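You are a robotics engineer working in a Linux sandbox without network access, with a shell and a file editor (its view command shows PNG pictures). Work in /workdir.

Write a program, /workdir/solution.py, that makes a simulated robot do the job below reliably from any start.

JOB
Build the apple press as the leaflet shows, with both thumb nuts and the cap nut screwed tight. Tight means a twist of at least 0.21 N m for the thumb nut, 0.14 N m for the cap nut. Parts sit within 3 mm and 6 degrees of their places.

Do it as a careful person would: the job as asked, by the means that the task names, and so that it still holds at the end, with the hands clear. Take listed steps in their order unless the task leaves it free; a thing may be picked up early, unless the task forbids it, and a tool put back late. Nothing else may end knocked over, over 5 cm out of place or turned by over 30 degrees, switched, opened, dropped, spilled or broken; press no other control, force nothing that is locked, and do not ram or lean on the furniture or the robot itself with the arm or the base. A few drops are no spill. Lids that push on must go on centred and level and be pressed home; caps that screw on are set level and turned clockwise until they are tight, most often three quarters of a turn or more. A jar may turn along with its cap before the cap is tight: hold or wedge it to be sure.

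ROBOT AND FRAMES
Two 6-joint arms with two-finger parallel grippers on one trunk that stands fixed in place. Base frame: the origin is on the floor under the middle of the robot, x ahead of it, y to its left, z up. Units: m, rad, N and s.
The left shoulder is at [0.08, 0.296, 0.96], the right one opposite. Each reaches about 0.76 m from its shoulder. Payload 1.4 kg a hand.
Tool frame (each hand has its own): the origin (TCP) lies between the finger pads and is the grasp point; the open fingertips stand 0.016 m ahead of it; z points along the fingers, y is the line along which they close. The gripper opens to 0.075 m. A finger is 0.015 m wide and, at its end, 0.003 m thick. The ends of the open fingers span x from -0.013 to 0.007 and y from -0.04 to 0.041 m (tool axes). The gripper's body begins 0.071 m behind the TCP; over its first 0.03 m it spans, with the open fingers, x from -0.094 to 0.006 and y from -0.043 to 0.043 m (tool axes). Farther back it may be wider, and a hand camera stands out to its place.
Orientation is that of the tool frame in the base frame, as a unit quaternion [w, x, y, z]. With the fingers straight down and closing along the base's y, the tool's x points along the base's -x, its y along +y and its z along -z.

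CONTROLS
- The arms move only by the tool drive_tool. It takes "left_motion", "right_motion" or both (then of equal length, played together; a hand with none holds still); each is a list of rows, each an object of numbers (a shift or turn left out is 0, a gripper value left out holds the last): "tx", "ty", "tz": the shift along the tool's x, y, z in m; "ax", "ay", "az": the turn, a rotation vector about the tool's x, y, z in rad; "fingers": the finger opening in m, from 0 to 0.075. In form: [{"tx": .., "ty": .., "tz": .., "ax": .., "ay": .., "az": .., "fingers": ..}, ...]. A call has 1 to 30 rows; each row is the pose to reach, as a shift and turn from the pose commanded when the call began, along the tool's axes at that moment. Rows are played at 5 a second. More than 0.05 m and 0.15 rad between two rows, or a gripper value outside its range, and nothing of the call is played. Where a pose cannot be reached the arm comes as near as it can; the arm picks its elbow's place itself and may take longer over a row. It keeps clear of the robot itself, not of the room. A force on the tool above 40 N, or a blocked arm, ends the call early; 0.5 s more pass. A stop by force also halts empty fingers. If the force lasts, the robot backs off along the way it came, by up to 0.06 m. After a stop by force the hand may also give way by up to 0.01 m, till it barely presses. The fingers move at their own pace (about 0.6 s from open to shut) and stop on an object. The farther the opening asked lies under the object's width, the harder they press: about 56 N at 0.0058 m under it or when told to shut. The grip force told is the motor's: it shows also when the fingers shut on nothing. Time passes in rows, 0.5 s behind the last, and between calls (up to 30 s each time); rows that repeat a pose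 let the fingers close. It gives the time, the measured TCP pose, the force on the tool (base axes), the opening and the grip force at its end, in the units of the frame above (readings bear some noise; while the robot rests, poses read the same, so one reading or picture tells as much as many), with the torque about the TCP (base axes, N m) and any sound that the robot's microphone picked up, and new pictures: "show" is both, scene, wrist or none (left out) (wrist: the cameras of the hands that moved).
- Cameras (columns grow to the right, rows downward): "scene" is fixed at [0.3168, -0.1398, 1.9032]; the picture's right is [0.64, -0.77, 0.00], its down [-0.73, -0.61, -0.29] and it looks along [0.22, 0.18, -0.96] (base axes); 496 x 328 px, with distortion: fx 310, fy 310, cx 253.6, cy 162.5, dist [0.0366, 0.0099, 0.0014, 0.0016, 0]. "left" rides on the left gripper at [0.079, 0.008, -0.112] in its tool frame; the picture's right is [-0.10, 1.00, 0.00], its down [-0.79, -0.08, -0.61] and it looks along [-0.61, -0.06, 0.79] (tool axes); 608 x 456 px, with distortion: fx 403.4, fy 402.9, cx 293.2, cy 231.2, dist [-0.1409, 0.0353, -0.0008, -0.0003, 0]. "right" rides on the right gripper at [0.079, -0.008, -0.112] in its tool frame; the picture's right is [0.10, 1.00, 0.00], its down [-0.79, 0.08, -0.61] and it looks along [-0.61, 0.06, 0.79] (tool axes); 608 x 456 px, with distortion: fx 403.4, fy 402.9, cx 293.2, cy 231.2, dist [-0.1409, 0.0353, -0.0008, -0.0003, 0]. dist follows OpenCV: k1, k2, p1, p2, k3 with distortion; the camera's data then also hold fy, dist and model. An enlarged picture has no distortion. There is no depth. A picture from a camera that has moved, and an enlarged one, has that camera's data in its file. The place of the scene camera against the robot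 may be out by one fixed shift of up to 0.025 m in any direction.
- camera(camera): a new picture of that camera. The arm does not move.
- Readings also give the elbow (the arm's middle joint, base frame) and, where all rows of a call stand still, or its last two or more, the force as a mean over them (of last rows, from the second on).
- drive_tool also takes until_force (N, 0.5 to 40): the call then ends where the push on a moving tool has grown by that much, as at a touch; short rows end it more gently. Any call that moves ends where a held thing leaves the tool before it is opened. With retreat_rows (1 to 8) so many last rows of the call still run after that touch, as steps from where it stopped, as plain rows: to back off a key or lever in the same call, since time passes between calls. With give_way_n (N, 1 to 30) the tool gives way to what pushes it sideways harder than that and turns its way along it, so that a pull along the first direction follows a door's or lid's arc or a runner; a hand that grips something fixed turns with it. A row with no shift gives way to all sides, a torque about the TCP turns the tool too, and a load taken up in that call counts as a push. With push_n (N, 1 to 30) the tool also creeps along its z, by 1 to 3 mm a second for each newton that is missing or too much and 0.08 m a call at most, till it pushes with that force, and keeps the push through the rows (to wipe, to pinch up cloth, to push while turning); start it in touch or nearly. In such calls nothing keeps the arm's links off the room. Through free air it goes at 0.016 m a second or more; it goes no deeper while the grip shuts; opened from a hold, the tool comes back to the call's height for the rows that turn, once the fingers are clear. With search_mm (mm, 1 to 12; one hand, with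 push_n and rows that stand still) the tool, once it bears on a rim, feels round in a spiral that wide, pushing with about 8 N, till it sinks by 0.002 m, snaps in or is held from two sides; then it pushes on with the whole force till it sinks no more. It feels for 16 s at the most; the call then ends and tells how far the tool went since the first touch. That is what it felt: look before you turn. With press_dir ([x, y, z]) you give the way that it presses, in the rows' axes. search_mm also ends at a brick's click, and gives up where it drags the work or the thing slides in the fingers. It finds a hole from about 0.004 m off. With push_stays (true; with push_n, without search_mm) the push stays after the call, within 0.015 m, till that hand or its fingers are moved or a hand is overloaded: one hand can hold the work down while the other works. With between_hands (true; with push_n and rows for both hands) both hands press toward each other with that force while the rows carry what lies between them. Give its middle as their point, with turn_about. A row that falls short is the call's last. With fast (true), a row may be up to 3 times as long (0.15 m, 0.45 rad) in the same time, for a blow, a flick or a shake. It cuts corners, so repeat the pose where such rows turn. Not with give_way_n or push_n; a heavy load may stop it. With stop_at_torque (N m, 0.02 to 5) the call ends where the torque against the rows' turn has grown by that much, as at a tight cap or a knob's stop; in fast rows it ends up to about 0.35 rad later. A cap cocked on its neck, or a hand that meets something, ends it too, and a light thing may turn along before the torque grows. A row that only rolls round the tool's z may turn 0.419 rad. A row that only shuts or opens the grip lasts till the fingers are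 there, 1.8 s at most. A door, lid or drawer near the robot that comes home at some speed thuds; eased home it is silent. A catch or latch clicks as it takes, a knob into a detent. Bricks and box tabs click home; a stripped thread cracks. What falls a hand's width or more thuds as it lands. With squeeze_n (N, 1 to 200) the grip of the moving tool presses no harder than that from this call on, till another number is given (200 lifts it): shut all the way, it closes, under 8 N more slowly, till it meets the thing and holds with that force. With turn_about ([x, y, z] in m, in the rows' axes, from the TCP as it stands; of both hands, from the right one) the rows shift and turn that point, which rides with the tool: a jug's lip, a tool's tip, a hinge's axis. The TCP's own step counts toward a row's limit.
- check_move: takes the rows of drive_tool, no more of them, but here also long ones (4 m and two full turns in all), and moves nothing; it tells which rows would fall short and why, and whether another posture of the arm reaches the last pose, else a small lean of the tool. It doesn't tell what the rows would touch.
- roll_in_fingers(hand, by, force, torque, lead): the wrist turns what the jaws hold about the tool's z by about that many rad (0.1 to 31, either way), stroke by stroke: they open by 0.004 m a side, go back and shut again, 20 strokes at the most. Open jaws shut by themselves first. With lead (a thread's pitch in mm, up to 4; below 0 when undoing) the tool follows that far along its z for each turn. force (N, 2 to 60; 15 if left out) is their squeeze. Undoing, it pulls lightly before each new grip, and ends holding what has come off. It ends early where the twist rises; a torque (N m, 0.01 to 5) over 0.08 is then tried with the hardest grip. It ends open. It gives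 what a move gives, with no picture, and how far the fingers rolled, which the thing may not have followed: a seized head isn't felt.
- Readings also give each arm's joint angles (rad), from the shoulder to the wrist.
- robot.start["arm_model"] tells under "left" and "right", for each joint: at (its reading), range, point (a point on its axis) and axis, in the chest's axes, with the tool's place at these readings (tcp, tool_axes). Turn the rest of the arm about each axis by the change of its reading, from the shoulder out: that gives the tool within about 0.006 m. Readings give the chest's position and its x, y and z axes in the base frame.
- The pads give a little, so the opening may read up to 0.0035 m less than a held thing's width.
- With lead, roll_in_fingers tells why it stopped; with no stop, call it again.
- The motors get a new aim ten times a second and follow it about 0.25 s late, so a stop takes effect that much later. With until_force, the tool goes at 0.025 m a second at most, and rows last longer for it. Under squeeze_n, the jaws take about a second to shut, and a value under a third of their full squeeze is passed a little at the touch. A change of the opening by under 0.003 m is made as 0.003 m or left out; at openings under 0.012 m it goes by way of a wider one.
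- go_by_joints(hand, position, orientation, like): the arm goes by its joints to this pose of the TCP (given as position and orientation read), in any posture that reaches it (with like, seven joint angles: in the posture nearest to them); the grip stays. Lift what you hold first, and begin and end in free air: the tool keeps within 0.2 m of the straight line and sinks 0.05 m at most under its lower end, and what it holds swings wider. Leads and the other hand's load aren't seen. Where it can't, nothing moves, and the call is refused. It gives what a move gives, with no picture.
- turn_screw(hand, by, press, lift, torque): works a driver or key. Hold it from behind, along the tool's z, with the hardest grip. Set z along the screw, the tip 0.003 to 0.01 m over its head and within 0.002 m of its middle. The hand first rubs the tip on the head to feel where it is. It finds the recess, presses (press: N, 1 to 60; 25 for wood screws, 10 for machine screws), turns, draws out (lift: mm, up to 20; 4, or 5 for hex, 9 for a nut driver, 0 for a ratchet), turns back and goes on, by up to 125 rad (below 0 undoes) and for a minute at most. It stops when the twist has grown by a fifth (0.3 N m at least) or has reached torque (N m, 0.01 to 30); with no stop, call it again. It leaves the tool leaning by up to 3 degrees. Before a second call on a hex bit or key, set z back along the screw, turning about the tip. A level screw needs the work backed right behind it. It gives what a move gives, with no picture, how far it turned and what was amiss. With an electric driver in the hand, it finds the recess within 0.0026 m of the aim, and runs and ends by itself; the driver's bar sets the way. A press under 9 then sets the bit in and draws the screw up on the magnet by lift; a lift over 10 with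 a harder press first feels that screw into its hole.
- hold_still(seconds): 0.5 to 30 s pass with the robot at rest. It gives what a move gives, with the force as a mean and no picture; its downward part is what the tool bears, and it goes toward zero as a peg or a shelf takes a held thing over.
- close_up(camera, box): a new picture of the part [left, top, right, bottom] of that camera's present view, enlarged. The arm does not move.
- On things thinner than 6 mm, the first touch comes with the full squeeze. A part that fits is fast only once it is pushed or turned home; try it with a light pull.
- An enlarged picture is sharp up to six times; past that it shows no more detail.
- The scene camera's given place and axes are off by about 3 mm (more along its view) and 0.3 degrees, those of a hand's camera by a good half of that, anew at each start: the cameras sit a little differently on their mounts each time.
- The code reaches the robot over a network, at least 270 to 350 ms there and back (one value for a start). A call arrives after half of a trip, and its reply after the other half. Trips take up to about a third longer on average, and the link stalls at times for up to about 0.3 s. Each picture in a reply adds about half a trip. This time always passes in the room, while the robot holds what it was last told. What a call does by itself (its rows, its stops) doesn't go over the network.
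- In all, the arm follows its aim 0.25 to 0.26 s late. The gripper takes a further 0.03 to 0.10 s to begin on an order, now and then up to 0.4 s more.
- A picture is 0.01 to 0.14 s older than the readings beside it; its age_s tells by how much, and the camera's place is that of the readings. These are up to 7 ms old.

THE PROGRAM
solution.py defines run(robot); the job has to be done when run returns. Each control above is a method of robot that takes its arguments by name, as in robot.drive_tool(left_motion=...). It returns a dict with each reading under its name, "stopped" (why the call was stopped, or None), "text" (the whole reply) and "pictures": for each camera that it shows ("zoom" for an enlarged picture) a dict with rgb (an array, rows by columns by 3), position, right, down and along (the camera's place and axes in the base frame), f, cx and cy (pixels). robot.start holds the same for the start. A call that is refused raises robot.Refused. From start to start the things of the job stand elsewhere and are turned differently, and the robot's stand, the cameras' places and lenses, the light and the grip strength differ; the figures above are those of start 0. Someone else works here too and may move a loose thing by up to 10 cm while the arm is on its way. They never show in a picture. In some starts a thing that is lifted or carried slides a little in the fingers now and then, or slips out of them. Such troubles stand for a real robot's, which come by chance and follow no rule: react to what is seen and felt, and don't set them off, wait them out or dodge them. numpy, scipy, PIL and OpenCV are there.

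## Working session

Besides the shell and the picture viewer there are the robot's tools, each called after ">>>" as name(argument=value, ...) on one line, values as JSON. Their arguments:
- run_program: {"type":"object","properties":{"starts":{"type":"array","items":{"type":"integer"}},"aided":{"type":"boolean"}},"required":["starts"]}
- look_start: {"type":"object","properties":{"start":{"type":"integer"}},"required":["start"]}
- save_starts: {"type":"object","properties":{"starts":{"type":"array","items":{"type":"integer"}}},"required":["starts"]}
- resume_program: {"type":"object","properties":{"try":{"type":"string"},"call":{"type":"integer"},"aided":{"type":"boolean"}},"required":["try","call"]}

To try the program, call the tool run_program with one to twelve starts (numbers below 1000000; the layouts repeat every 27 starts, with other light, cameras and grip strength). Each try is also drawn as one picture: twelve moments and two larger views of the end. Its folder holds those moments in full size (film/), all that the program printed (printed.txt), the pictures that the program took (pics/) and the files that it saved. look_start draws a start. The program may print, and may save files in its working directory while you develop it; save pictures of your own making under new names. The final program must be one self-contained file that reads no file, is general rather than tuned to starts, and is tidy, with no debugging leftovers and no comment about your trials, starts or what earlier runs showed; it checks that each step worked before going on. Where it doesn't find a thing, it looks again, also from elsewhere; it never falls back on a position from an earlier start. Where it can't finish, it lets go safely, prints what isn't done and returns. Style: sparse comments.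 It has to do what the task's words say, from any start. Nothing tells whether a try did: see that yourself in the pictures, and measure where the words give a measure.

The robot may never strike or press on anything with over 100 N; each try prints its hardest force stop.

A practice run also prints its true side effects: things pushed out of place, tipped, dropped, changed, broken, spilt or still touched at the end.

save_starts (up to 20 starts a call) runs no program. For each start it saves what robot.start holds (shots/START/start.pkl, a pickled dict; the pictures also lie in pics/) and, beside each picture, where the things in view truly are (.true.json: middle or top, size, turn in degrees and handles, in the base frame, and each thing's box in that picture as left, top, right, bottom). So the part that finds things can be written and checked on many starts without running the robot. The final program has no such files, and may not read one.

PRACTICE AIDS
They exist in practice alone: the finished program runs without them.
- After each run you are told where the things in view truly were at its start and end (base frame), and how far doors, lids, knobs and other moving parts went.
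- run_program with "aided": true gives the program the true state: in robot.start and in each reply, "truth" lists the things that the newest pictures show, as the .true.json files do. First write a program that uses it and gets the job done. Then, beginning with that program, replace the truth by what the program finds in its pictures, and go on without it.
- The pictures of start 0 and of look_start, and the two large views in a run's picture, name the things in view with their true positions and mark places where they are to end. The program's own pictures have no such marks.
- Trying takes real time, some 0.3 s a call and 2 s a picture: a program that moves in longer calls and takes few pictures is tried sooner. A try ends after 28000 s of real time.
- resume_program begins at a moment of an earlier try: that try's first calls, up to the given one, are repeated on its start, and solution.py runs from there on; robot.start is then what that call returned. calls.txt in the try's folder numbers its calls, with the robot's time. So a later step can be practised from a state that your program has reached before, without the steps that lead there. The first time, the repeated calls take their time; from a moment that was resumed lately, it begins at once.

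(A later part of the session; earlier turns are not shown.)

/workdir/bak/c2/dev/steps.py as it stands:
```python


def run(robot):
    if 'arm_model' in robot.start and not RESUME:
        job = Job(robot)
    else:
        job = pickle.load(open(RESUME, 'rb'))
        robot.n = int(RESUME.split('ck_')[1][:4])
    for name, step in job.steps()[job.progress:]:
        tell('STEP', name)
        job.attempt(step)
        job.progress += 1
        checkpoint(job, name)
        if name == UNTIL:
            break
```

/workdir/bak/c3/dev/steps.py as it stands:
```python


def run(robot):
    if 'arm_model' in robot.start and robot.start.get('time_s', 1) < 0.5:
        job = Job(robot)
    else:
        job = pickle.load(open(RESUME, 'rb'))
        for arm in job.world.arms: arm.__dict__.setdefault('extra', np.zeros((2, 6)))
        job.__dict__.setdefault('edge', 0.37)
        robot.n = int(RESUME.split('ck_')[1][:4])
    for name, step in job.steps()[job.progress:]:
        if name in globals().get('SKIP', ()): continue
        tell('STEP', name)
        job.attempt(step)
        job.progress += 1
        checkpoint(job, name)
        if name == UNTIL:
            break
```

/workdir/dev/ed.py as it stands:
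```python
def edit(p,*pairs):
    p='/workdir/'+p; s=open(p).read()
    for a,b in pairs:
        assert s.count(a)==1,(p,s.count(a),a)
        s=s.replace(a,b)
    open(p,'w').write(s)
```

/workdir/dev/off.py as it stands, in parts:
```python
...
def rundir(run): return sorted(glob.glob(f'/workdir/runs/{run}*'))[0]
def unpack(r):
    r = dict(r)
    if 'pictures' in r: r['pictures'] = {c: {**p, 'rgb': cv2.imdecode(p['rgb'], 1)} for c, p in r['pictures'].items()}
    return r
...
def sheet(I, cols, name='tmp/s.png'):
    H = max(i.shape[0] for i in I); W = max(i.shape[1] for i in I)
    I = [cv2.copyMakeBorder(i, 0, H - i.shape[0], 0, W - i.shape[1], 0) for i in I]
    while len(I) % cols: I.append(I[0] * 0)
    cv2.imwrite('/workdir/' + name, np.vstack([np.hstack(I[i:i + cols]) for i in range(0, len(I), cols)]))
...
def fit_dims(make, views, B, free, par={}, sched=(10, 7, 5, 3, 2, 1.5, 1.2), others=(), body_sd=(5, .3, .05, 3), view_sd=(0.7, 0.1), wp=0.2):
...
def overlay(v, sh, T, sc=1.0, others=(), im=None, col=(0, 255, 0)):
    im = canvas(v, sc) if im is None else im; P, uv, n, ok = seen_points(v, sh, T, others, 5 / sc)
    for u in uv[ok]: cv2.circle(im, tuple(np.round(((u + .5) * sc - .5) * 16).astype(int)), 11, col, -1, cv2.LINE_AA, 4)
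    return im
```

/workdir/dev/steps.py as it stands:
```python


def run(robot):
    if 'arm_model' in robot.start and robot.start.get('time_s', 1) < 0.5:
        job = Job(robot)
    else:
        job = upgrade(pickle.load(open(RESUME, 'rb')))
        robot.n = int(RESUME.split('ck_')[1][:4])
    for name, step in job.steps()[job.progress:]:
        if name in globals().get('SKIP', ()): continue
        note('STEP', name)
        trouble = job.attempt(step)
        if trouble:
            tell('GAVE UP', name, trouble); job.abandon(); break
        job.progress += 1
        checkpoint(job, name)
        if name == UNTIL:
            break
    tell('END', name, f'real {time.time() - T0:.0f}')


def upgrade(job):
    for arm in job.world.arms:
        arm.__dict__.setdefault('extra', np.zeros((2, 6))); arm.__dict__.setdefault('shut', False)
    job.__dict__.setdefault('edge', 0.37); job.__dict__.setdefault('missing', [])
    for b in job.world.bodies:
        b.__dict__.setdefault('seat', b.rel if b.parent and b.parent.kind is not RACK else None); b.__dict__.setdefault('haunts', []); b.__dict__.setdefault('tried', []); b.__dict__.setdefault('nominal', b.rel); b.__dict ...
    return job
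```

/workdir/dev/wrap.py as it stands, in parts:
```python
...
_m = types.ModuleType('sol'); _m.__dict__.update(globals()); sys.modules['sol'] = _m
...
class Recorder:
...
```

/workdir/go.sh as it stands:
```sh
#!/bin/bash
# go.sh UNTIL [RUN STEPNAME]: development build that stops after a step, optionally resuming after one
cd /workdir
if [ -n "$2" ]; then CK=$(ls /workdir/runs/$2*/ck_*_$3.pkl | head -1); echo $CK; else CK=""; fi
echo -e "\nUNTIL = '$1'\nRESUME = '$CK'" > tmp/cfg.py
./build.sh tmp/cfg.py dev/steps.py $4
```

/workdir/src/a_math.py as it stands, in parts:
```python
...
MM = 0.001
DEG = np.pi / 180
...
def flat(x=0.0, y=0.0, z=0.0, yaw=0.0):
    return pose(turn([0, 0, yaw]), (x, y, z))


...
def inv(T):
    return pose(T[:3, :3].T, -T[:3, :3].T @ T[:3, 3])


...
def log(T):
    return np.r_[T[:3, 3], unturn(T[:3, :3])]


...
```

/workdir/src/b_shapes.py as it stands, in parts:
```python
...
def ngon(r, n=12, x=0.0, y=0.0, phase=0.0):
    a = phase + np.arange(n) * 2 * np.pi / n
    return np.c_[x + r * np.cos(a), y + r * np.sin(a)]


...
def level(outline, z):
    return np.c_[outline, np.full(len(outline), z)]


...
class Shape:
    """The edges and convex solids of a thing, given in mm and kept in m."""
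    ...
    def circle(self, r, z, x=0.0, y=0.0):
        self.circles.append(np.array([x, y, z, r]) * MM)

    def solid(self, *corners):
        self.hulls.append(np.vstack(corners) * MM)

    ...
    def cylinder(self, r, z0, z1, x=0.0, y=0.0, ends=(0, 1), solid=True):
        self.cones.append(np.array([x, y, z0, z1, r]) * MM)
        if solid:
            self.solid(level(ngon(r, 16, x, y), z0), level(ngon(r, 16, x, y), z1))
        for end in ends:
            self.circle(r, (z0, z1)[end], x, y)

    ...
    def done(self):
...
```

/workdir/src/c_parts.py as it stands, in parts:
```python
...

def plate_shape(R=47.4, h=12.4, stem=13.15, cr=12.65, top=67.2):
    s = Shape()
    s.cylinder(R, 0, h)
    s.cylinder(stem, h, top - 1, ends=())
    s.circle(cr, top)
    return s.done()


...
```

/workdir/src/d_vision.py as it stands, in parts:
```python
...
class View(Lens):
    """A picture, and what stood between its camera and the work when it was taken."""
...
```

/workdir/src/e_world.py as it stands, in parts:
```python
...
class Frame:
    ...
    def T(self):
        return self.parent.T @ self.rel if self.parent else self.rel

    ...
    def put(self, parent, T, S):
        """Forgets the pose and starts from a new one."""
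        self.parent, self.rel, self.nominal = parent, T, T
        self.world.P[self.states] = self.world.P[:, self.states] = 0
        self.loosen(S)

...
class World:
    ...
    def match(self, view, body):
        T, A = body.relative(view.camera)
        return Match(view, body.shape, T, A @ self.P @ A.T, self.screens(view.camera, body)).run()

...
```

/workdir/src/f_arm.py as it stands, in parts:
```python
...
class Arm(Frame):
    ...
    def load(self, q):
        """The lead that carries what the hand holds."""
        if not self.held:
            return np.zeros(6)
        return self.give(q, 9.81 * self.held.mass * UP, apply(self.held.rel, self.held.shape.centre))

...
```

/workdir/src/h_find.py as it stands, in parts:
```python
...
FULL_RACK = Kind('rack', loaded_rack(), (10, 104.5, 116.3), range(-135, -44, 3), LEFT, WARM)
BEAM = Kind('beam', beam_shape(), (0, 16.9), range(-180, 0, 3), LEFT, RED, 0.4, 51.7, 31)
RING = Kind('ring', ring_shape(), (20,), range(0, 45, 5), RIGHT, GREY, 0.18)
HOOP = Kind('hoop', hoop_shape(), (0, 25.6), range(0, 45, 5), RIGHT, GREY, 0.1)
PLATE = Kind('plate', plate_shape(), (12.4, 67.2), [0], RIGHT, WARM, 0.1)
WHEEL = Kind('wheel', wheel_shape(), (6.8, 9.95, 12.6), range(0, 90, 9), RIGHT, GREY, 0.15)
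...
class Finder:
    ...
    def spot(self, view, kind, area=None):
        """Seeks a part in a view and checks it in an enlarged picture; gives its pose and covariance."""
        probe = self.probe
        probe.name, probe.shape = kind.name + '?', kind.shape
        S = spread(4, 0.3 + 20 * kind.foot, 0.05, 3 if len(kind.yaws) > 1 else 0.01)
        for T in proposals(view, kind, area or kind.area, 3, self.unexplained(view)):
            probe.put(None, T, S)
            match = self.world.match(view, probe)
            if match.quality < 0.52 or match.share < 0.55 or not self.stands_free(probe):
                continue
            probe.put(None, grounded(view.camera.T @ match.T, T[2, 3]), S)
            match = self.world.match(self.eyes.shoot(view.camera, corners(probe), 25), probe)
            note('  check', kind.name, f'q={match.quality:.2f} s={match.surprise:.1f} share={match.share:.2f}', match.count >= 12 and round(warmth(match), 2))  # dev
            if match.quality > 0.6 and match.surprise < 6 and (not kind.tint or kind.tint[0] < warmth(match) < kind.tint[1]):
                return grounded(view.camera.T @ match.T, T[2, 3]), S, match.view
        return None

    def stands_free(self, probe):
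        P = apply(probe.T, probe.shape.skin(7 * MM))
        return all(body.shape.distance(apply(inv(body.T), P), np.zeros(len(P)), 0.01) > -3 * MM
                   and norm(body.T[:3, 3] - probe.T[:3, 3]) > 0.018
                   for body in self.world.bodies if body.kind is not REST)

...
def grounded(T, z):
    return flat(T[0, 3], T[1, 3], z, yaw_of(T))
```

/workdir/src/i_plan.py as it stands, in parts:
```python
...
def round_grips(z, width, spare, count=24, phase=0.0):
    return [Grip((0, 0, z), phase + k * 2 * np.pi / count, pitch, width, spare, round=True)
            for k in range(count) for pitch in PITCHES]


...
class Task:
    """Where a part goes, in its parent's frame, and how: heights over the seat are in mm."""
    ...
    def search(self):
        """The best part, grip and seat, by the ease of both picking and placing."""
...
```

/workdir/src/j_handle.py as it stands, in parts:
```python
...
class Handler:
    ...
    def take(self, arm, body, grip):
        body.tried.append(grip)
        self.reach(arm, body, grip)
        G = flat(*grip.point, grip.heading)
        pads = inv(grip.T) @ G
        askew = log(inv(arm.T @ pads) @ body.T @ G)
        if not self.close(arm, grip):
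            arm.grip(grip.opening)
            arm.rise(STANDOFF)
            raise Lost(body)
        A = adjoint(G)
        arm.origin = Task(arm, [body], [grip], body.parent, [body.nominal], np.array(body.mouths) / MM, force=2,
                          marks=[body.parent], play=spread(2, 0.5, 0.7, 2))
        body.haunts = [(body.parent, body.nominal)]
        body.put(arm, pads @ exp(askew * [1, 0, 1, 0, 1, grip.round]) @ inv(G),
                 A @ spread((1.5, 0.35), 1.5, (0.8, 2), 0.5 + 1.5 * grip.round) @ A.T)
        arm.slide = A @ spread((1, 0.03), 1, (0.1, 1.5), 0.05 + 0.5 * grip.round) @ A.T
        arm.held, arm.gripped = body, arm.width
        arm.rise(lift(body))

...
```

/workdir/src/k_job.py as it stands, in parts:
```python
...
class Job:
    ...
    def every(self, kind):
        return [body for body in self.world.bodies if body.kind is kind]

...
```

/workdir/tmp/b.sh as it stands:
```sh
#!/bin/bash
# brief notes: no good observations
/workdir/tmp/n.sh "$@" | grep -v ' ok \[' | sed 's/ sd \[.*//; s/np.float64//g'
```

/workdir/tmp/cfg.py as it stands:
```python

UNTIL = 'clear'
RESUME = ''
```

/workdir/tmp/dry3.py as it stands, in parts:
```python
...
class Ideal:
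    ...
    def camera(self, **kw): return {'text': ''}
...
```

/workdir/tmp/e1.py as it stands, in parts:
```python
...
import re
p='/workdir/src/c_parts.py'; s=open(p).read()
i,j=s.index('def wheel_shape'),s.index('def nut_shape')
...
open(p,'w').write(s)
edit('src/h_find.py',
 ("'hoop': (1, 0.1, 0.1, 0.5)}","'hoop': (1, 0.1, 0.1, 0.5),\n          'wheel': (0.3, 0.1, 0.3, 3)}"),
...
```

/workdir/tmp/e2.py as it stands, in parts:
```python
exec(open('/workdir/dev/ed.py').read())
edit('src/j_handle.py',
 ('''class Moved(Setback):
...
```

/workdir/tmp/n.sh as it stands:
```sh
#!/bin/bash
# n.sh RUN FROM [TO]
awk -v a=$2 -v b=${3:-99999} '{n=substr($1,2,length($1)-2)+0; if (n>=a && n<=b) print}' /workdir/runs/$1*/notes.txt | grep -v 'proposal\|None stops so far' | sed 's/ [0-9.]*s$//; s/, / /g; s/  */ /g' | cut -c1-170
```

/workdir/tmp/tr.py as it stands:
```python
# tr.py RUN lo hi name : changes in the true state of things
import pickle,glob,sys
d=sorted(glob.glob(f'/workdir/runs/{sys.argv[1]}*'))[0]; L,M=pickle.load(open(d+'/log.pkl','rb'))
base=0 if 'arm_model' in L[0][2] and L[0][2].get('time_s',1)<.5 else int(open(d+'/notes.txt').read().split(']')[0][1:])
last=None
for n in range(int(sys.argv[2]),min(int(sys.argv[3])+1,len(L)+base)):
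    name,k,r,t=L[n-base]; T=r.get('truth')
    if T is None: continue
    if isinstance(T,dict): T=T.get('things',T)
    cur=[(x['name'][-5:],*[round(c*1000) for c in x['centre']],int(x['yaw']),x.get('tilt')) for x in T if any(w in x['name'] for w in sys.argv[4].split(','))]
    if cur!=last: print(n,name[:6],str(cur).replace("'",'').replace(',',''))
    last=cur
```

View /workdir/tmp/s.png

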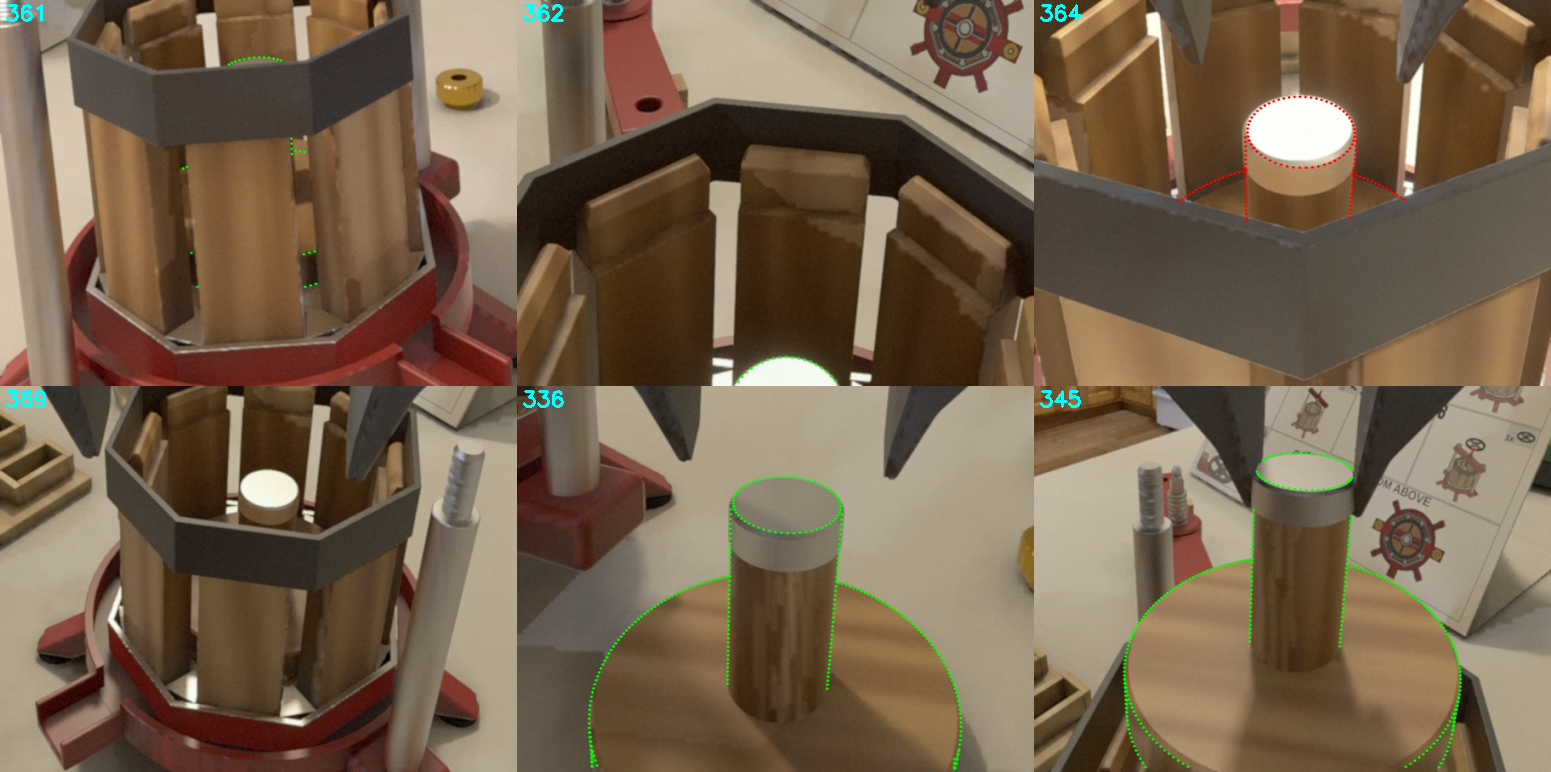

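```bash
cd /workdir/tmp/w1 && cat > ../fp.py <<'E'
exec(open('/workdir/dev/off.py').read())
def plate2(R=47.3, h0=0.8, h1=11.6, r1=46.5, h=12.4, stem=13.0, cr=13.3, c0=58.6, c1=67.4, tr=12.2, top=68.6):
    s = Shape()
    s.cylinder(R, h0, h1)
    s.cylinder(stem, h, c0, ends=(0,))
    s.cylinder(cr, c0, c1)
    s.circle(tr, top)
    return s.done()
views=[]
for run in ('037_start29','037_start22','037_start24','037_start31','037_start33','037_start36'):
    d = rundir(run); L, M = pickle.load(open(d + '/log.pkl', 'rb')); S = pickle.load(open(d + '/seen.pkl', 'rb'))
    P=[s for s in S if s['body']=='plate' and s['good']]
    n=[s['n'] for s in P if s['held']=='plate'][0]
    for group in ([s for s in P if s['n']<n-3 and s['n']>200],[s for s in P if s['n']==n]):
        V=[]
        for s in group:
            c = s['n'] if L[s['n']][1]['camera']==s['cam'] else s['n']-1
            v=View(list(unpack(L[c][2])['pictures'].values())[0],None); v.hand=s['hands']
            W=[T for k,T,me in group[-1]['all'] if me][0]
            v.T=W@inv(s['T']); V.append(v); oth=[(k.shape,T) for k,T,me in s['all'] if not me]
        par,Ts,B=fit_dims(plate2,V,W,['R','h0','h1','h','stem','cr','c0','c1','tr','top'],others=oth,body_sd=(.5,.3,.2,.1),sched=(4,3,2,1.5,1.2),wp=2)
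        if len(views)<6: views+=[overlay(v,plate2(**par),T,.85,oth)[::-1,::-1] for v,T in zip(V,Ts)]
sheet(views[:6],3)
E
python ../fp.py 2>&1 | cut -c1-250
```

```text
R=47.50(0.19) h0=0.80(0.69) h1=12.42(0.39) h=13.50(0.39) stem=13.00(0.08) cr=13.62(0.08) c0=58.21(0.32) c1=66.49(0.30) tr=12.60(0.10) top=67.39(0.30) inl 0.82 body [0.1, 0.0, -0.1, 0.0, -0.2, -0.0]
R=47.49(0.18) h0=0.57(0.39) h1=12.74(0.32) h=13.48(0.36) stem=13.00(0.10) cr=12.97(0.20) c0=57.64(0.33) c1=67.26(0.30) tr=12.73(0.21) top=67.24(0.31) inl 0.82 body [0.1, -0.0, -0.1, 0.0, -0.1, 0.0]
R=47.51(0.18) h0=0.80(0.66) h1=12.48(0.38) h=13.47(0.37) stem=13.05(0.08) cr=12.73(0.09) c0=57.33(0.31) c1=67.37(0.30) tr=12.67(0.10) top=67.39(0.30) inl 0.79 body [0.1, 0.1, -0.1, 0.1, -0.1, 0.0]
R=47.46(0.18) h0=0.57(0.38) h1=12.70(0.32) h=13.44(0.37) stem=12.97(0.11) cr=12.95(0.22) c0=57.71(0.34) c1=67.25(0.31) tr=12.73(0.23) top=67.26(0.31) inl 0.78 body [0.1, 0.0, -0.1, -0.0, 0.0, -0.0]
R=47.50(0.25) h0=0.80(0.71) h1=12.37(0.45) h=13.34(0.44) stem=12.97(0.10) cr=12.69(0.11) c0=57.44(0.35) c1=67.47(0.33) tr=12.59(0.12) top=67.49(0.33) inl 0.81 body [0.1, 0.1, -0.1, 0.1, -0.1, -0.0]
R=47.43(0.18) h0=0.53(0.40) h1=12.75(0.32) h=13.50(0.36) stem=12.99(0.10) cr=12.80(0.20) c0=57.62(0.33) c1=67.24(0.30) tr=12.62(0.21) top=67.27(0.31) inl 0.82 body [0.1, 0.0, -0.1, 0.0, -0.0, 0.0]
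R=47.44(0.19) h0=0.85(0.69) h1=12.38(0.39) h=13.48(0.38) stem=12.99(0.07) cr=13.64(0.08) c0=58.29(0.31) c1=66.47(0.30) tr=12.54(0.10) top=67.37(0.30) inl 0.82 body [0.1, 0.0, -0.1, 0.1, -0.2, -0.0]
R=47.48(0.18) h0=0.55(0.39) h1=12.68(0.32) h=13.46(0.36) stem=13.02(0.11) cr=13.03(0.22) c0=57.71(0.34) c1=67.32(0.31) tr=12.67(0.22) top=67.25(0.31) inl 0.83 body [0.1, -0.0, -0.1, 0.0, -0.0, 0.0]
R=47.37(0.12) h0=0.73(0.54) h1=12.61(0.34) h=13.46(0.35) stem=12.96(0.05) cr=12.64(0.06) c0=57.20(0.29) c1=67.33(0.28) tr=12.61(0.07) top=67.34(0.28) inl 0.79 body [0.1, 0.0, -0.1, 0.0, -0.0, 0.0]
R=47.38(0.18) h0=0.54(0.38) h1=12.71(0.32) h=13.35(0.37) stem=12.96(0.11) cr=13.32(0.23) c0=57.85(0.34) c1=67.41(0.31) tr=12.79(0.23) top=67.20(0.31) inl 0.79 body [0.0, -0.0, -0.1, 0.0, -0.0, -0.0]
R=47.56(0.19) h0=0.80(0.68) h1=12.45(0.39) h=13.53(0.38) stem=13.07(0.08) cr=12.72(0.09) c0=57.33(0.32) c1=67.36(0.30) tr=12.67(0.10) top=67.37(0.30) inl 0.78 body [0.1, 0.1, -0.1, 0.1, -0.1, -0.0]
R=47.34(0.18) h0=0.71(0.41) h1=13.05(0.34) h=12.40(0.71) stem=12.91(0.11) cr=12.88(0.22) c0=57.85(0.35) c1=67.36(0.32) tr=12.67(0.22) top=67.37(0.32) inl 0.81 body [0.0, 0.0, -0.1, 0.0, -0.0, 0.0]
```

```bash
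cd /workdir && python - <<'E'
import sys; sys.path.insert(0,'dev')
from ed import edit
edit('src/c_parts.py',
('''def plate_shape(R=47.4, h=12.4, stem=13.15, cr=12.65, top=67.2):
    s = Shape()
    s.cylinder(R, 0, h)
    s.cylinder(stem, h, top - 1, ends=())
    s.circle(cr, top)
''','''def plate_shape(R=47.45, z0=2, z1=14.1, stem=13, collar=13.6, z2=59.3, z3=68, face=12.6, top=68.9):
    s = Shape()
    s.cylinder(R, z0, z1)
    s.solid(level(ngon(R - z0), 0), level(ngon(R - z0), z1 + 0.9))
    s.cylinder(stem, z1 + 0.9, z2, ends=())
    s.cylinder(collar, z2, z3, ends=(0,))
    s.circle(face, top)
'''))
edit('src/h_find.py',("(12.4, 67.2)","(14.1, 68.9)"),
('''            if match.quality < 0.52 or match.share < 0.55 or not self.stands_free(probe):
                continue
            probe.put(None, grounded(view.camera.T @ match.T, T[2, 3]), S)
''','''            probe.put(None, grounded(view.camera.T @ match.T, T[2, 3]), S)
            if match.quality < 0.52 or match.share < 0.55 or not self.stands_free(probe):
                continue
'''),
("RED, 0.4, 51.7","RED, 0.52, 51.7"))
edit('src/j_handle.py',("marks=[body.parent], play","marks=[body.parent] if body.parent else [], play"))
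E
sed -n 1,58p src/b_shapes.py; ./go.sh clear; cat > tmp/r3.py <<'E'
import sys; sys.argv=sys.argv[:1]
exec(open('/workdir/tmp/dry3.py').read())
_m.ROBOT=Recorder(Ideal())
for f in sorted(glob.glob('/workdir/runs/037*/ck_*_hoop.pkl'))[:8]:
    job=pickle.load(open(f,'rb')); out=[]
    for z,rel in ((63.5,12),(63.5,1),(65,1),(66,1)):
        seats = [flat(z=61.2 * MM, yaw=k * np.pi / 12) for k in range(24)]
        t=Task(job.right, job.every(PLATE), round_grips(z, 27, 9), job.stand, seats, [102], rel)
        c,ch=t.search(); out.append((z,rel,round(c,1),ch and round(ch[1].pitch/DEG)))
    print(f[20:28],out)
E
cd tmp/w1; python ../r3.py | sed 's/np.float64//g'
```

```text
# ---------------------------------------------------------------- shapes

def ngon(r, n=12, x=0.0, y=0.0, phase=0.0):
    a = phase + np.arange(n) * 2 * np.pi / n
    return np.c_[x + r * np.cos(a), y + r * np.sin(a)]


def octagon(half):
    return ngon(half / np.cos(np.pi / 8), 8, phase=np.pi / 8)


def rect(hx, hy, x=0.0, y=0.0):
    return np.array([[x + hx, y + hy], [x - hx, y + hy], [x - hx, y - hy], [x + hx, y - hy]], float)


def level(outline, z):
    return np.c_[outline, np.full(len(outline), z)]


def turned(outline, a):
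    return outline @ turn([0, 0, a])[:2, :2].T


class Shape:
    """The edges and convex solids of a thing, given in mm and kept in m."""

    def __init__(self):
        self.lines, self.circles, self.cones, self.tori, self.hulls = [], [], [], [], []

    def edge(self, a, b):
        self.lines.append(np.array([a, b], float) * MM)

    def loop(self, outline, z):
        P = level(outline, z)
        for a, b in zip(P, np.roll(P, -1, 0)):
            self.edge(a, b)

    def circle(self, r, z, x=0.0, y=0.0):
        self.circles.append(np.array([x, y, z, r]) * MM)

    def solid(self, *corners):
        self.hulls.append(np.vstack(corners) * MM)

    def prism(self, outline, z0, z1, top=None, ends=(0, 1), ribs=True):
        top = outline if top is None else top
        self.solid(level(outline, z0), level(top, z1))
        for end in ends:
            self.loop((outline, top)[end], (z0, z1)[end])
        if ribs:
            for a, b in zip(level(outline, z0), level(top, z1)):
                self.edge(a, b)

    def cylinder(self, r, z0, z1, x=0.0, y=0.0, ends=(0, 1), solid=True):
        self.cones.append(np.array([x, y, z0, z1, r]) * MM)
        if solid:
            self.solid(level(ngon(r, 16, x, y), z0), level(ngon(r, 16, x, y), z1))
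        for end in ends:
            self.circle(r, (z0, z1)[end], x, y)
art22/ck [(63.5, 12, (0.1), 32), (63.5, 1, (0.1), 32), (65, 1, (0.1), 32), (66, 1, (0.1), 32)]
art23/ck [(63.5, 12, (0.1), 32), (63.5, 1, (0.1), 32), (65, 1, (0.1), 32), (66, 1, (0.1), 32)]
art24/ck [(63.5, 12, (0.1), 32), (63.5, 1, (0.1), 32), (65, 1, (0.1), 32), (66, 1, (0.1), 32)]
art26/ck [(63.5, 12, (0.2), 32), (63.5, 1, (0.2), 32), (65, 1, (0.2), 32), (66, 1, (0.2), 32)]
art29/ck [(63.5, 12, (0.2), 32), (63.5, 1, (0.2), 32), (65, 1, (0.2), 32), (66, 1, (0.2), 32)]
art31/ck [(63.5, 12, (0.1), 32), (63.5, 1, (0.1), 32), (65, 1, (0.1), 32), (66, 1, (0.1), 32)]
art32/ck [(63.5, 12, (0.1), 32), (63.5, 1, (0.1), 32), (65, 1, (0.1), 32), (66, 1, (0.1), 32)]
art33/ck [(63.5, 12, (0.2), 32), (63.5, 1, (0.2), 32), (65, 1, (0.3), 32), (66, 1, (0.3), 32)]
```

```bash
cd /workdir && tmp/b.sh 037_start33 287 305 | cut -c1-260; python tmp/tr.py 037_start33 286 305 plate; tmp/b.sh 037_start22 524 545 | cut -c1-260; python tmp/tr.py 037_start22 520 545 wheel
```

```text
[291] 648s reach miss [1.5 0.2 2.2] [0.2 -0.4 -0.0]
[292] 650s reach miss [0.8 1.5 0. ] [0.0 -0.8 -0.2]
[293] 651s closed 25.7 of 26.3 59.2
[296] 662s drive_tool: stopped in row 5 (right hand): the held thing left the tool; the commanded pose is now the measured one stopped in row 5 (right hand): the held thi
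[297] 664s SETBACK the plate is not where it was follow
[304] 673s recognise plate q=0.23 s=4.1 share=0.59
[305] 673s check plate q=0.76 s=0.8 share=1.00 0.49
[305] 673s plan right plate cost 0.2 pitch 32 width 26.3 [0. 0. 0.062]
286 close_ [(plate 370 -193 774 -73 0)]
293 drive_ [(plate 370 -192 775 -73 0)]
294 drive_ [(plate 370 -192 805 -73 0)]
295 drive_ [(plate 371 -192 805 -73 0)]
296 drive_ [(plate 385 -188 774 -64 0)]
[528] 1268s reach miss [1.6 1.3 1.4] [-0.7 -0.0 0.4]
[529] 1270s reach miss [ 0.3 0.8 -0.1] [-0.8 -0.2 0.6]
[530] 1271s closed 31.0 of 32.0 55.3
[531] 1274s drive_tool: stopped in row 7 (right hand): the held thing left the tool; the commanded pose is now the measured one stopped in row 7 (right hand): the held th
[532] 1275s SETBACK the wheel is not where it was follow
[540] 1290s recognise wheel q=0.48 s=5.8 share=0.99
[541] 1290s check wheel q=0.74 s=0.7 share=1.00 -0.06
[541] 1290s plan right wheel cost 1.2 pitch 40 width 32.0 [0. 0. 0.013]
[544] 1301s reach miss [-1.5 -0.1 1.9] [0.2 0.1 0.1]
[545] 1302s closed 30.6 of 32.0 55.8
520 drive_ [(wheel 448 -290 747 -81 0)]
530 drive_ [(wheel 449 -289 747 -80 0)]
531 drive_ [(wheel 455 -286 747 -79 0)]
545 drive_ [(wheel 455 -287 747 -80 0)]
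```

```bash
cd /workdir && tmp/n.sh 037_start26 645 694 | grep -v "spin\|nudge" | cut -c1-120 | head -60; python tmp/tr.py 037_start26 640 694 cap,wheel | head -30
```

```text
[649] 1537s see left f1742 stand: n=27 q=0.86 s=2.7 ok [-1.2 0.6 0.1 0.1 -0.0 0.2]
[649] 1537s see left f1742 beam: n=145 q=0.71 s=2.4 ok [-0.5 -0.1 -0.1 -0.9 0.3 0.4]
[649] 1537s see left f1742 wheel: n=530 q=0.77 s=3.1 ok [0.6 -0.4 -0.4 0.1 0.1 6.0]
[649] 1537s see right f1129 wheel: n=304 q=0.56 s=5.4 BAD [-3.2 -4.5 -1.0 0.1 0.1 -0.4]
[649] 1537s see right f1129 wheel: n=302 q=0.67 s=2.2 ok [-2.3 -5.6 -1.0 -0.0 0.0 -0.8]
[649] 1537s see left f1742 cap nut: n=170 q=0.75 s=3.6 ok [-2.4 -1.5 -1.7 -0.2 -0.3 0.2]
[649] 1537s see right f1129 cap nut: n=287 q=0.79 s=3.7 ok [0.3 1.5 1.7 0.2 -0.1 0.0]
[649] 1537s error [0.0 -0.1 0.3 0.1 -0.2 97.7] sd [0.201 0.293 0.203 0.235 0.196 0.01 ]
[649] 1537s height 0.28
[650] 1541s closed 25.7 of 26.5 55.7
[651] 1546s twist 110 110 None [0.3 0.04 0.11]
[655] 1553s closed 25.3 of 26.5 56.2
[656] 1558s twist 110 109 None [0.14 0.18 0.09]
[660] 1565s closed 25.5 of 26.5 55.1
[661] 1570s twist 110 109 None [0.09 0.2 0.13]
[665] 1577s closed 28.6 of 26.5 55.8
[665] 1577s SETBACK the cap nut is not where it was drive
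[671] 1594s see right f403 stand: n=34 q=0.80 s=2.5 ok [1.9 -1.0 -2.5 -0.1 -0.5 0.1]
[672] 1594s recognise cap nut q=0.76 s=0.6 share=1.00
[672] 1594s see right f1649 cap nut: n=173 q=0.76 s=0.6 ok [-0.9 0.5 -0.6 0.2 -0.4 0.4]
[672] 1594s screw right cap nut pitch 55 86.71007561281522 -23.289924387184772
[674] 1601s see right f1320 cap nut: n=304 q=0.71 s=2.1 ok [-1.2 1.5 2.3 0.3 -0.3 0.1]
[676] 1605s see right f1348 cap nut: n=307 q=0.74 s=2.2 ok [-1.1 0.7 -0.7 0.3 -0.1 0.1]
[677] 1609s reach miss [-1.4 -0.9 2.3] [-0.1 -0.0 -0.3]
[678] 1610s reach miss [ 1.9 0.7 -1.2] [-0.0 -0.1 -0.5]
[680] 1610s see right f1121 wheel: n=254 q=0.72 s=2.3 ok [1.0 0.9 1.6 -0.2 -0.4 -3.3]
[680] 1610s see right f1121 cap nut: n=266 q=0.78 s=1.5 ok [-0.2 0.1 -1.0 0.6 -0.2 0.1]
[680] 1610s error [0.0 -0.1 -0.0 0.2 0.0 97.9] sd [0.231 0.297 0.228 0.263 0.212 0.01 ]
[680] 1610s height -0.03
[681] 1614s closed 25.5 of 26.5 56.0
[682] 1616s drive_tool: stopped in row 9 (right hand): the torque grew by the amount asked; the commanded pose is now th
[682] 1616s twist 110 71 stopped in row 9 (right hand): the torque grew by the amount asked; the commanded pose is now t
[686] 1623s closed 26.2 of 26.5 55.9
[687] 1626s drive_tool: stopped in row 8 (right hand): the torque grew by the amount asked; the commanded pose is now th
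[687] 1626s twist 110 32 stopped in row 8 (right hand): the torque grew by the amount asked; the commanded pose is now t
[692] 1631s see right f1062 beam: n=13 q=0.45 s=1.9 BAD [-1.3 -2.1 -0.8 -0.1 -0.1 0.6]
[692] 1631s see right f1062 wheel: n=334 q=0.74 s=2.3 ok [1.6 2.1 0.5 -0.2 -0.4 -0.6]
[692] 1631s see right f1062 cap nut: n=249 q=0.68 s=1.1 ok [-0.2 0.3 -0.8 0.1 -0.3 0.0]
[692] 1631s error [-0.0 -0.1 -0.3 0.1 -0.1 97.9] sd [0.259 0.285 0.26 0.263 0.241 0.01 ]
[694] 1631s see right f624 beam: n=23 q=0.58 s=6.5 BAD [1.1 -0.7 -1.9 -0.2 -0.8 -0.8]
[694] 1631s see right f624 wheel: n=502 q=0.76 s=2.2 ok [-1.1 0.9 -0.8 -0.2 -0.0 1.9]
[694] 1631s error [-0.4 0.5 -0.8 -0.2 -0.1 1.9] sd [0.399 0.292 0.302 0.193 0.216 0.613]
[694] 1631s wheel [-0.4 0.5 -0.8 -0.2 -0.1 1.9]
[694] 1631s STEP clear
640 drive_ [(wheel 511 -18 982 -5 0)]
646 drive_ [(wheel 511 -18 982 -3 0)]
647 drive_ [(wheel 511 -18 982 -1 0)]
652 drive_ [(wheel 511 -18 982 -1 1)]
653 drive_ [(wheel 511 -18 982 0 0)]
655 drive_ [(wheel 511 -17 982 -7 1)]
656 drive_ [(wheel 511 -17 982 -9 0)]
657 drive_ [(wheel 511 -17 983 -6 2)]
658 drive_ [(wheel 511 -18 982 -4 0)]
660 drive_ [(wheel 511 -17 982 -6 1)]
661 drive_ [(wheel 511 -17 982 -11 0)]
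662 drive_ [(wheel 512 -18 982 -11 1)]
663 drive_ [(wheel 511 -18 982 -8 0)]
665 drive_ [(wheel 511 -18 982 -17 1)]
666 drive_ [(wheel 511 -18 982 -6 0)]
```

```bash
cd /workdir && cat > tmp/c6.py <<'E'
import pickle,glob,sys,numpy as np,re
for d in sorted(glob.glob(f'/workdir/runs/{sys.argv[1]}*')):
    N=open(d+'/notes.txt').read().split('\n'); step=None; R={}
    for l in N:
        if 'STEP' in l: step=l.split()[-1]
        if step in('nut1','nut2','cap'):
            r=R.setdefault(step,dict(z=[],h=[],tw=[],p=[],w=[]))
            if ' spin ' in l: r['z'].append([float(x) for x in l.split('[')[2].split(']')[0].split()])
            if ' height ' in l: r['h'].append(round(float(l.split()[-1]),1))
            if ' twist ' in l: r['tw'].append(l.split('twist')[1].split()[1]+('s' if 'torque' in l else ''))
            if ' screw ' in l: r['p']=l.split('screw')[1].split()[0][0]+l.split('pitch')[1].split()[0]+'/'+str(round(float(l.split()[-2])-float(l.split()[-1])))
    for s,r in R.items():
        if r['z']:
            z=np.array(r['z']); print(d[-2:],s,r['p'],len(z),'z %.1f..%.1f xy %.1f'%(z[:,2].min(),z[:,2].max(),np.hypot(*z[:,:2].T).max()),r['h'],' '.join(r['tw']))
E
python tmp/c6.py 037
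```

```text
22 nut1 r48/130 18 z -1.7..14.0 xy 18.8 [7.8, 2.5, 0.3] 109 25s 6s
22 nut2 l40/130 15 z -0.9..1.0 xy 5.0 [8.4, -0.0] 69 130 63s 6s
22 cap r55/110 16 z -1.1..1.8 xy 7.3 [6.7, 1.2, 0.3] 69 109 109 109 103s 15s 65s 6s
24 nut1 r40/130 13 z -2.1..0.6 xy 5.0 [7.7, 1.1] 110 129 129 125s 14s
26 nut1 r48/130 12 z -2.9..-0.6 xy 5.2 [6.8, 1.0] 109 129 111s 129 129 46s 7s
26 nut2 l55/130 14 z 0.2..3.2 xy 6.7 [7.8, 0.4] 49 129 129 129 107s 27s
26 cap r55/110 16 z -3.0..-0.4 xy 5.7 [6.4, 0.3, -0.0] 89 110 109 109 71s 32s
29 nut1 r32/130 13 z -1.3..2.3 xy 5.3 [7.4, 1.3] 130 129 130 123s 6s
29 nut2 l55/130 14 z 0.2..2.3 xy 4.5 [8.0, 1.4] 49 118s 130 113s 68s 14s
29 cap r55/110 16 z -1.3..1.0 xy 6.2 [6.5, 1.0, 0.2] 69 109 109 100s 109 35s 3s 37s 3s
31 nut1 r48/130 14 z -2.5..0.1 xy 7.6 [7.8, 1.0] 109 117s 103s 106s 34s
31 nut2 l40/130 14 z -2.2..-0.5 xy 4.6 [8.3, 0.6] 69 129 129 65s 11s
31 cap r55/110 16 z -2.4..1.5 xy 5.7 [6.6, 0.8] 69 100s 92s 110 83s 24s
32 nut1 r48/130 14 z -3.0..-0.2 xy 6.7 [7.9, 1.6] 109 115s 114s 129 99s 92s 6s
32 nut2 l48/130 14 z -1.4..-0.6 xy 6.1 [7.8, 1.1] 110 114s 129 90s 6s
32 cap r55/110 16 z -1.8..0.8 xy 6.2 [6.5, 1.2] 90 109 109 109 110 42s 4s
33 nut1 r48/130 13 z -3.9..-0.7 xy 6.5 [7.3, 1.0] 89 88s 98s 101s 107s 78s 33s
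33 nut2 l40/130 15 z -2.6..-0.8 xy 5.5 [8.4, 0.5] 49 129 92s 5s
33 cap r63/110 19 z -0.8..2.3 xy 7.0 [6.7, 1.8, 0.5, 0.1] 89 109 109 56s 4s 58s 5s
35 nut1 r40/130 14 z -2.2..-0.3 xy 5.4 [7.9, 1.0] 110 130 129 49s 19s
35 nut2 l55/130 13 z -0.2..4.4 xy 6.3 [7.4, 1.0] 119 129 129 110s 85s 54s 27s
35 cap r55/110 16 z -2.0..1.9 xy 6.0 [6.5, 0.1, -0.2] 69 100s 99s 109 62s 3s 67s 3s
36 nut1 r48/130 13 z -3.1..-0.4 xy 7.6 [7.6, 0.7] 89 107s 91s 113s 98s 71s 12s
36 nut2 l40/130 14 z -1.8..0.4 xy 4.3 [8.3, 1.2] 110 130 114s 15s
36 cap r63/110 16 z -0.4..2.2 xy 7.4 [6.7, 1.1, -0.0] 79 109 110 110 110 27s 15s 6s 15s
37 nut1 r40/130 14 z -2.9..-0.1 xy 5.9 [7.8, 0.4] 109 129 123s 39s
37 nut2 l40/130 13 z -2.5..-0.9 xy 4.7 [7.8, 1.4] 69 129 129 129 71s 15s
37 cap r55/110 16 z -1.1..1.7 xy 6.6 [6.7, 1.1, 0.3] 69 109 109 109 109 55s 6s 29s 5s
38 nut1 r48/130 14 z -2.3..1.4 xy 7.4 [8.0, 0.7] 109 130 129 126s 6s
38 nut2 l40/130 15 z -3.2..-0.3 xy 4.9 [8.7, 1.0] 49 128 113s 6s
38 cap r63/110 16 z 0.4..4.2 xy 6.7 [6.6, 0.2, 0.0, 0.3] 89 109 109 109 109 109 59s 21s 109 7s 20s 81s 21s
```

```bash
cd /workdir && ls && wc -l src/*.py && cat go.sh build.sh && ls runs | tail -20
```

```text
bak
build.sh
dev
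go.sh
pics
runs
shots
solution.py
src
start0
tmp
   118 src/a_math.py
   156 src/b_shapes.py
   151 src/c_parts.py
   188 src/d_vision.py
   122 src/e_world.py
   445 src/f_arm.py
    98 src/g_see.py
   162 src/h_find.py
   261 src/i_plan.py
   330 src/j_handle.py
   110 src/j_screw.py
   262 src/k_job.py
    12 src/l_run.py
  2415 total
#!/bin/bash
# go.sh UNTIL [RUN STEPNAME]: development build that stops after a step, optionally resuming after one
cd /workdir
if [ -n "$2" ]; then CK=$(ls /workdir/runs/$2*/ck_*_$3.pkl | head -1); echo $CK; else CK=""; fi
echo -e "\nUNTIL = '$1'\nRESUME = '$CK'" > tmp/cfg.py
./build.sh tmp/cfg.py dev/steps.py $4
#!/bin/bash
# build.sh [extra files]: development build; build.sh final: the program alone
cd /workdir
if [ "$1" = final ]; then cat src/*.py | grep -v '# dev$' > solution.py; else (echo "__name__='sol'"; cat src/*.py "$@" dev/wrap.py) > solution.py; fi
python -c "import ast;ast.parse(open('/workdir/solution.py').read())"
035_start17
035_start18
035_start2
035_start21
035_start4
035_start5
035_start6
036_start17
037_start22
037_start23
037_start24
037_start26
037_start29
037_start31
037_start32
037_start33
037_start35
037_start36
037_start37
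037_start38
```

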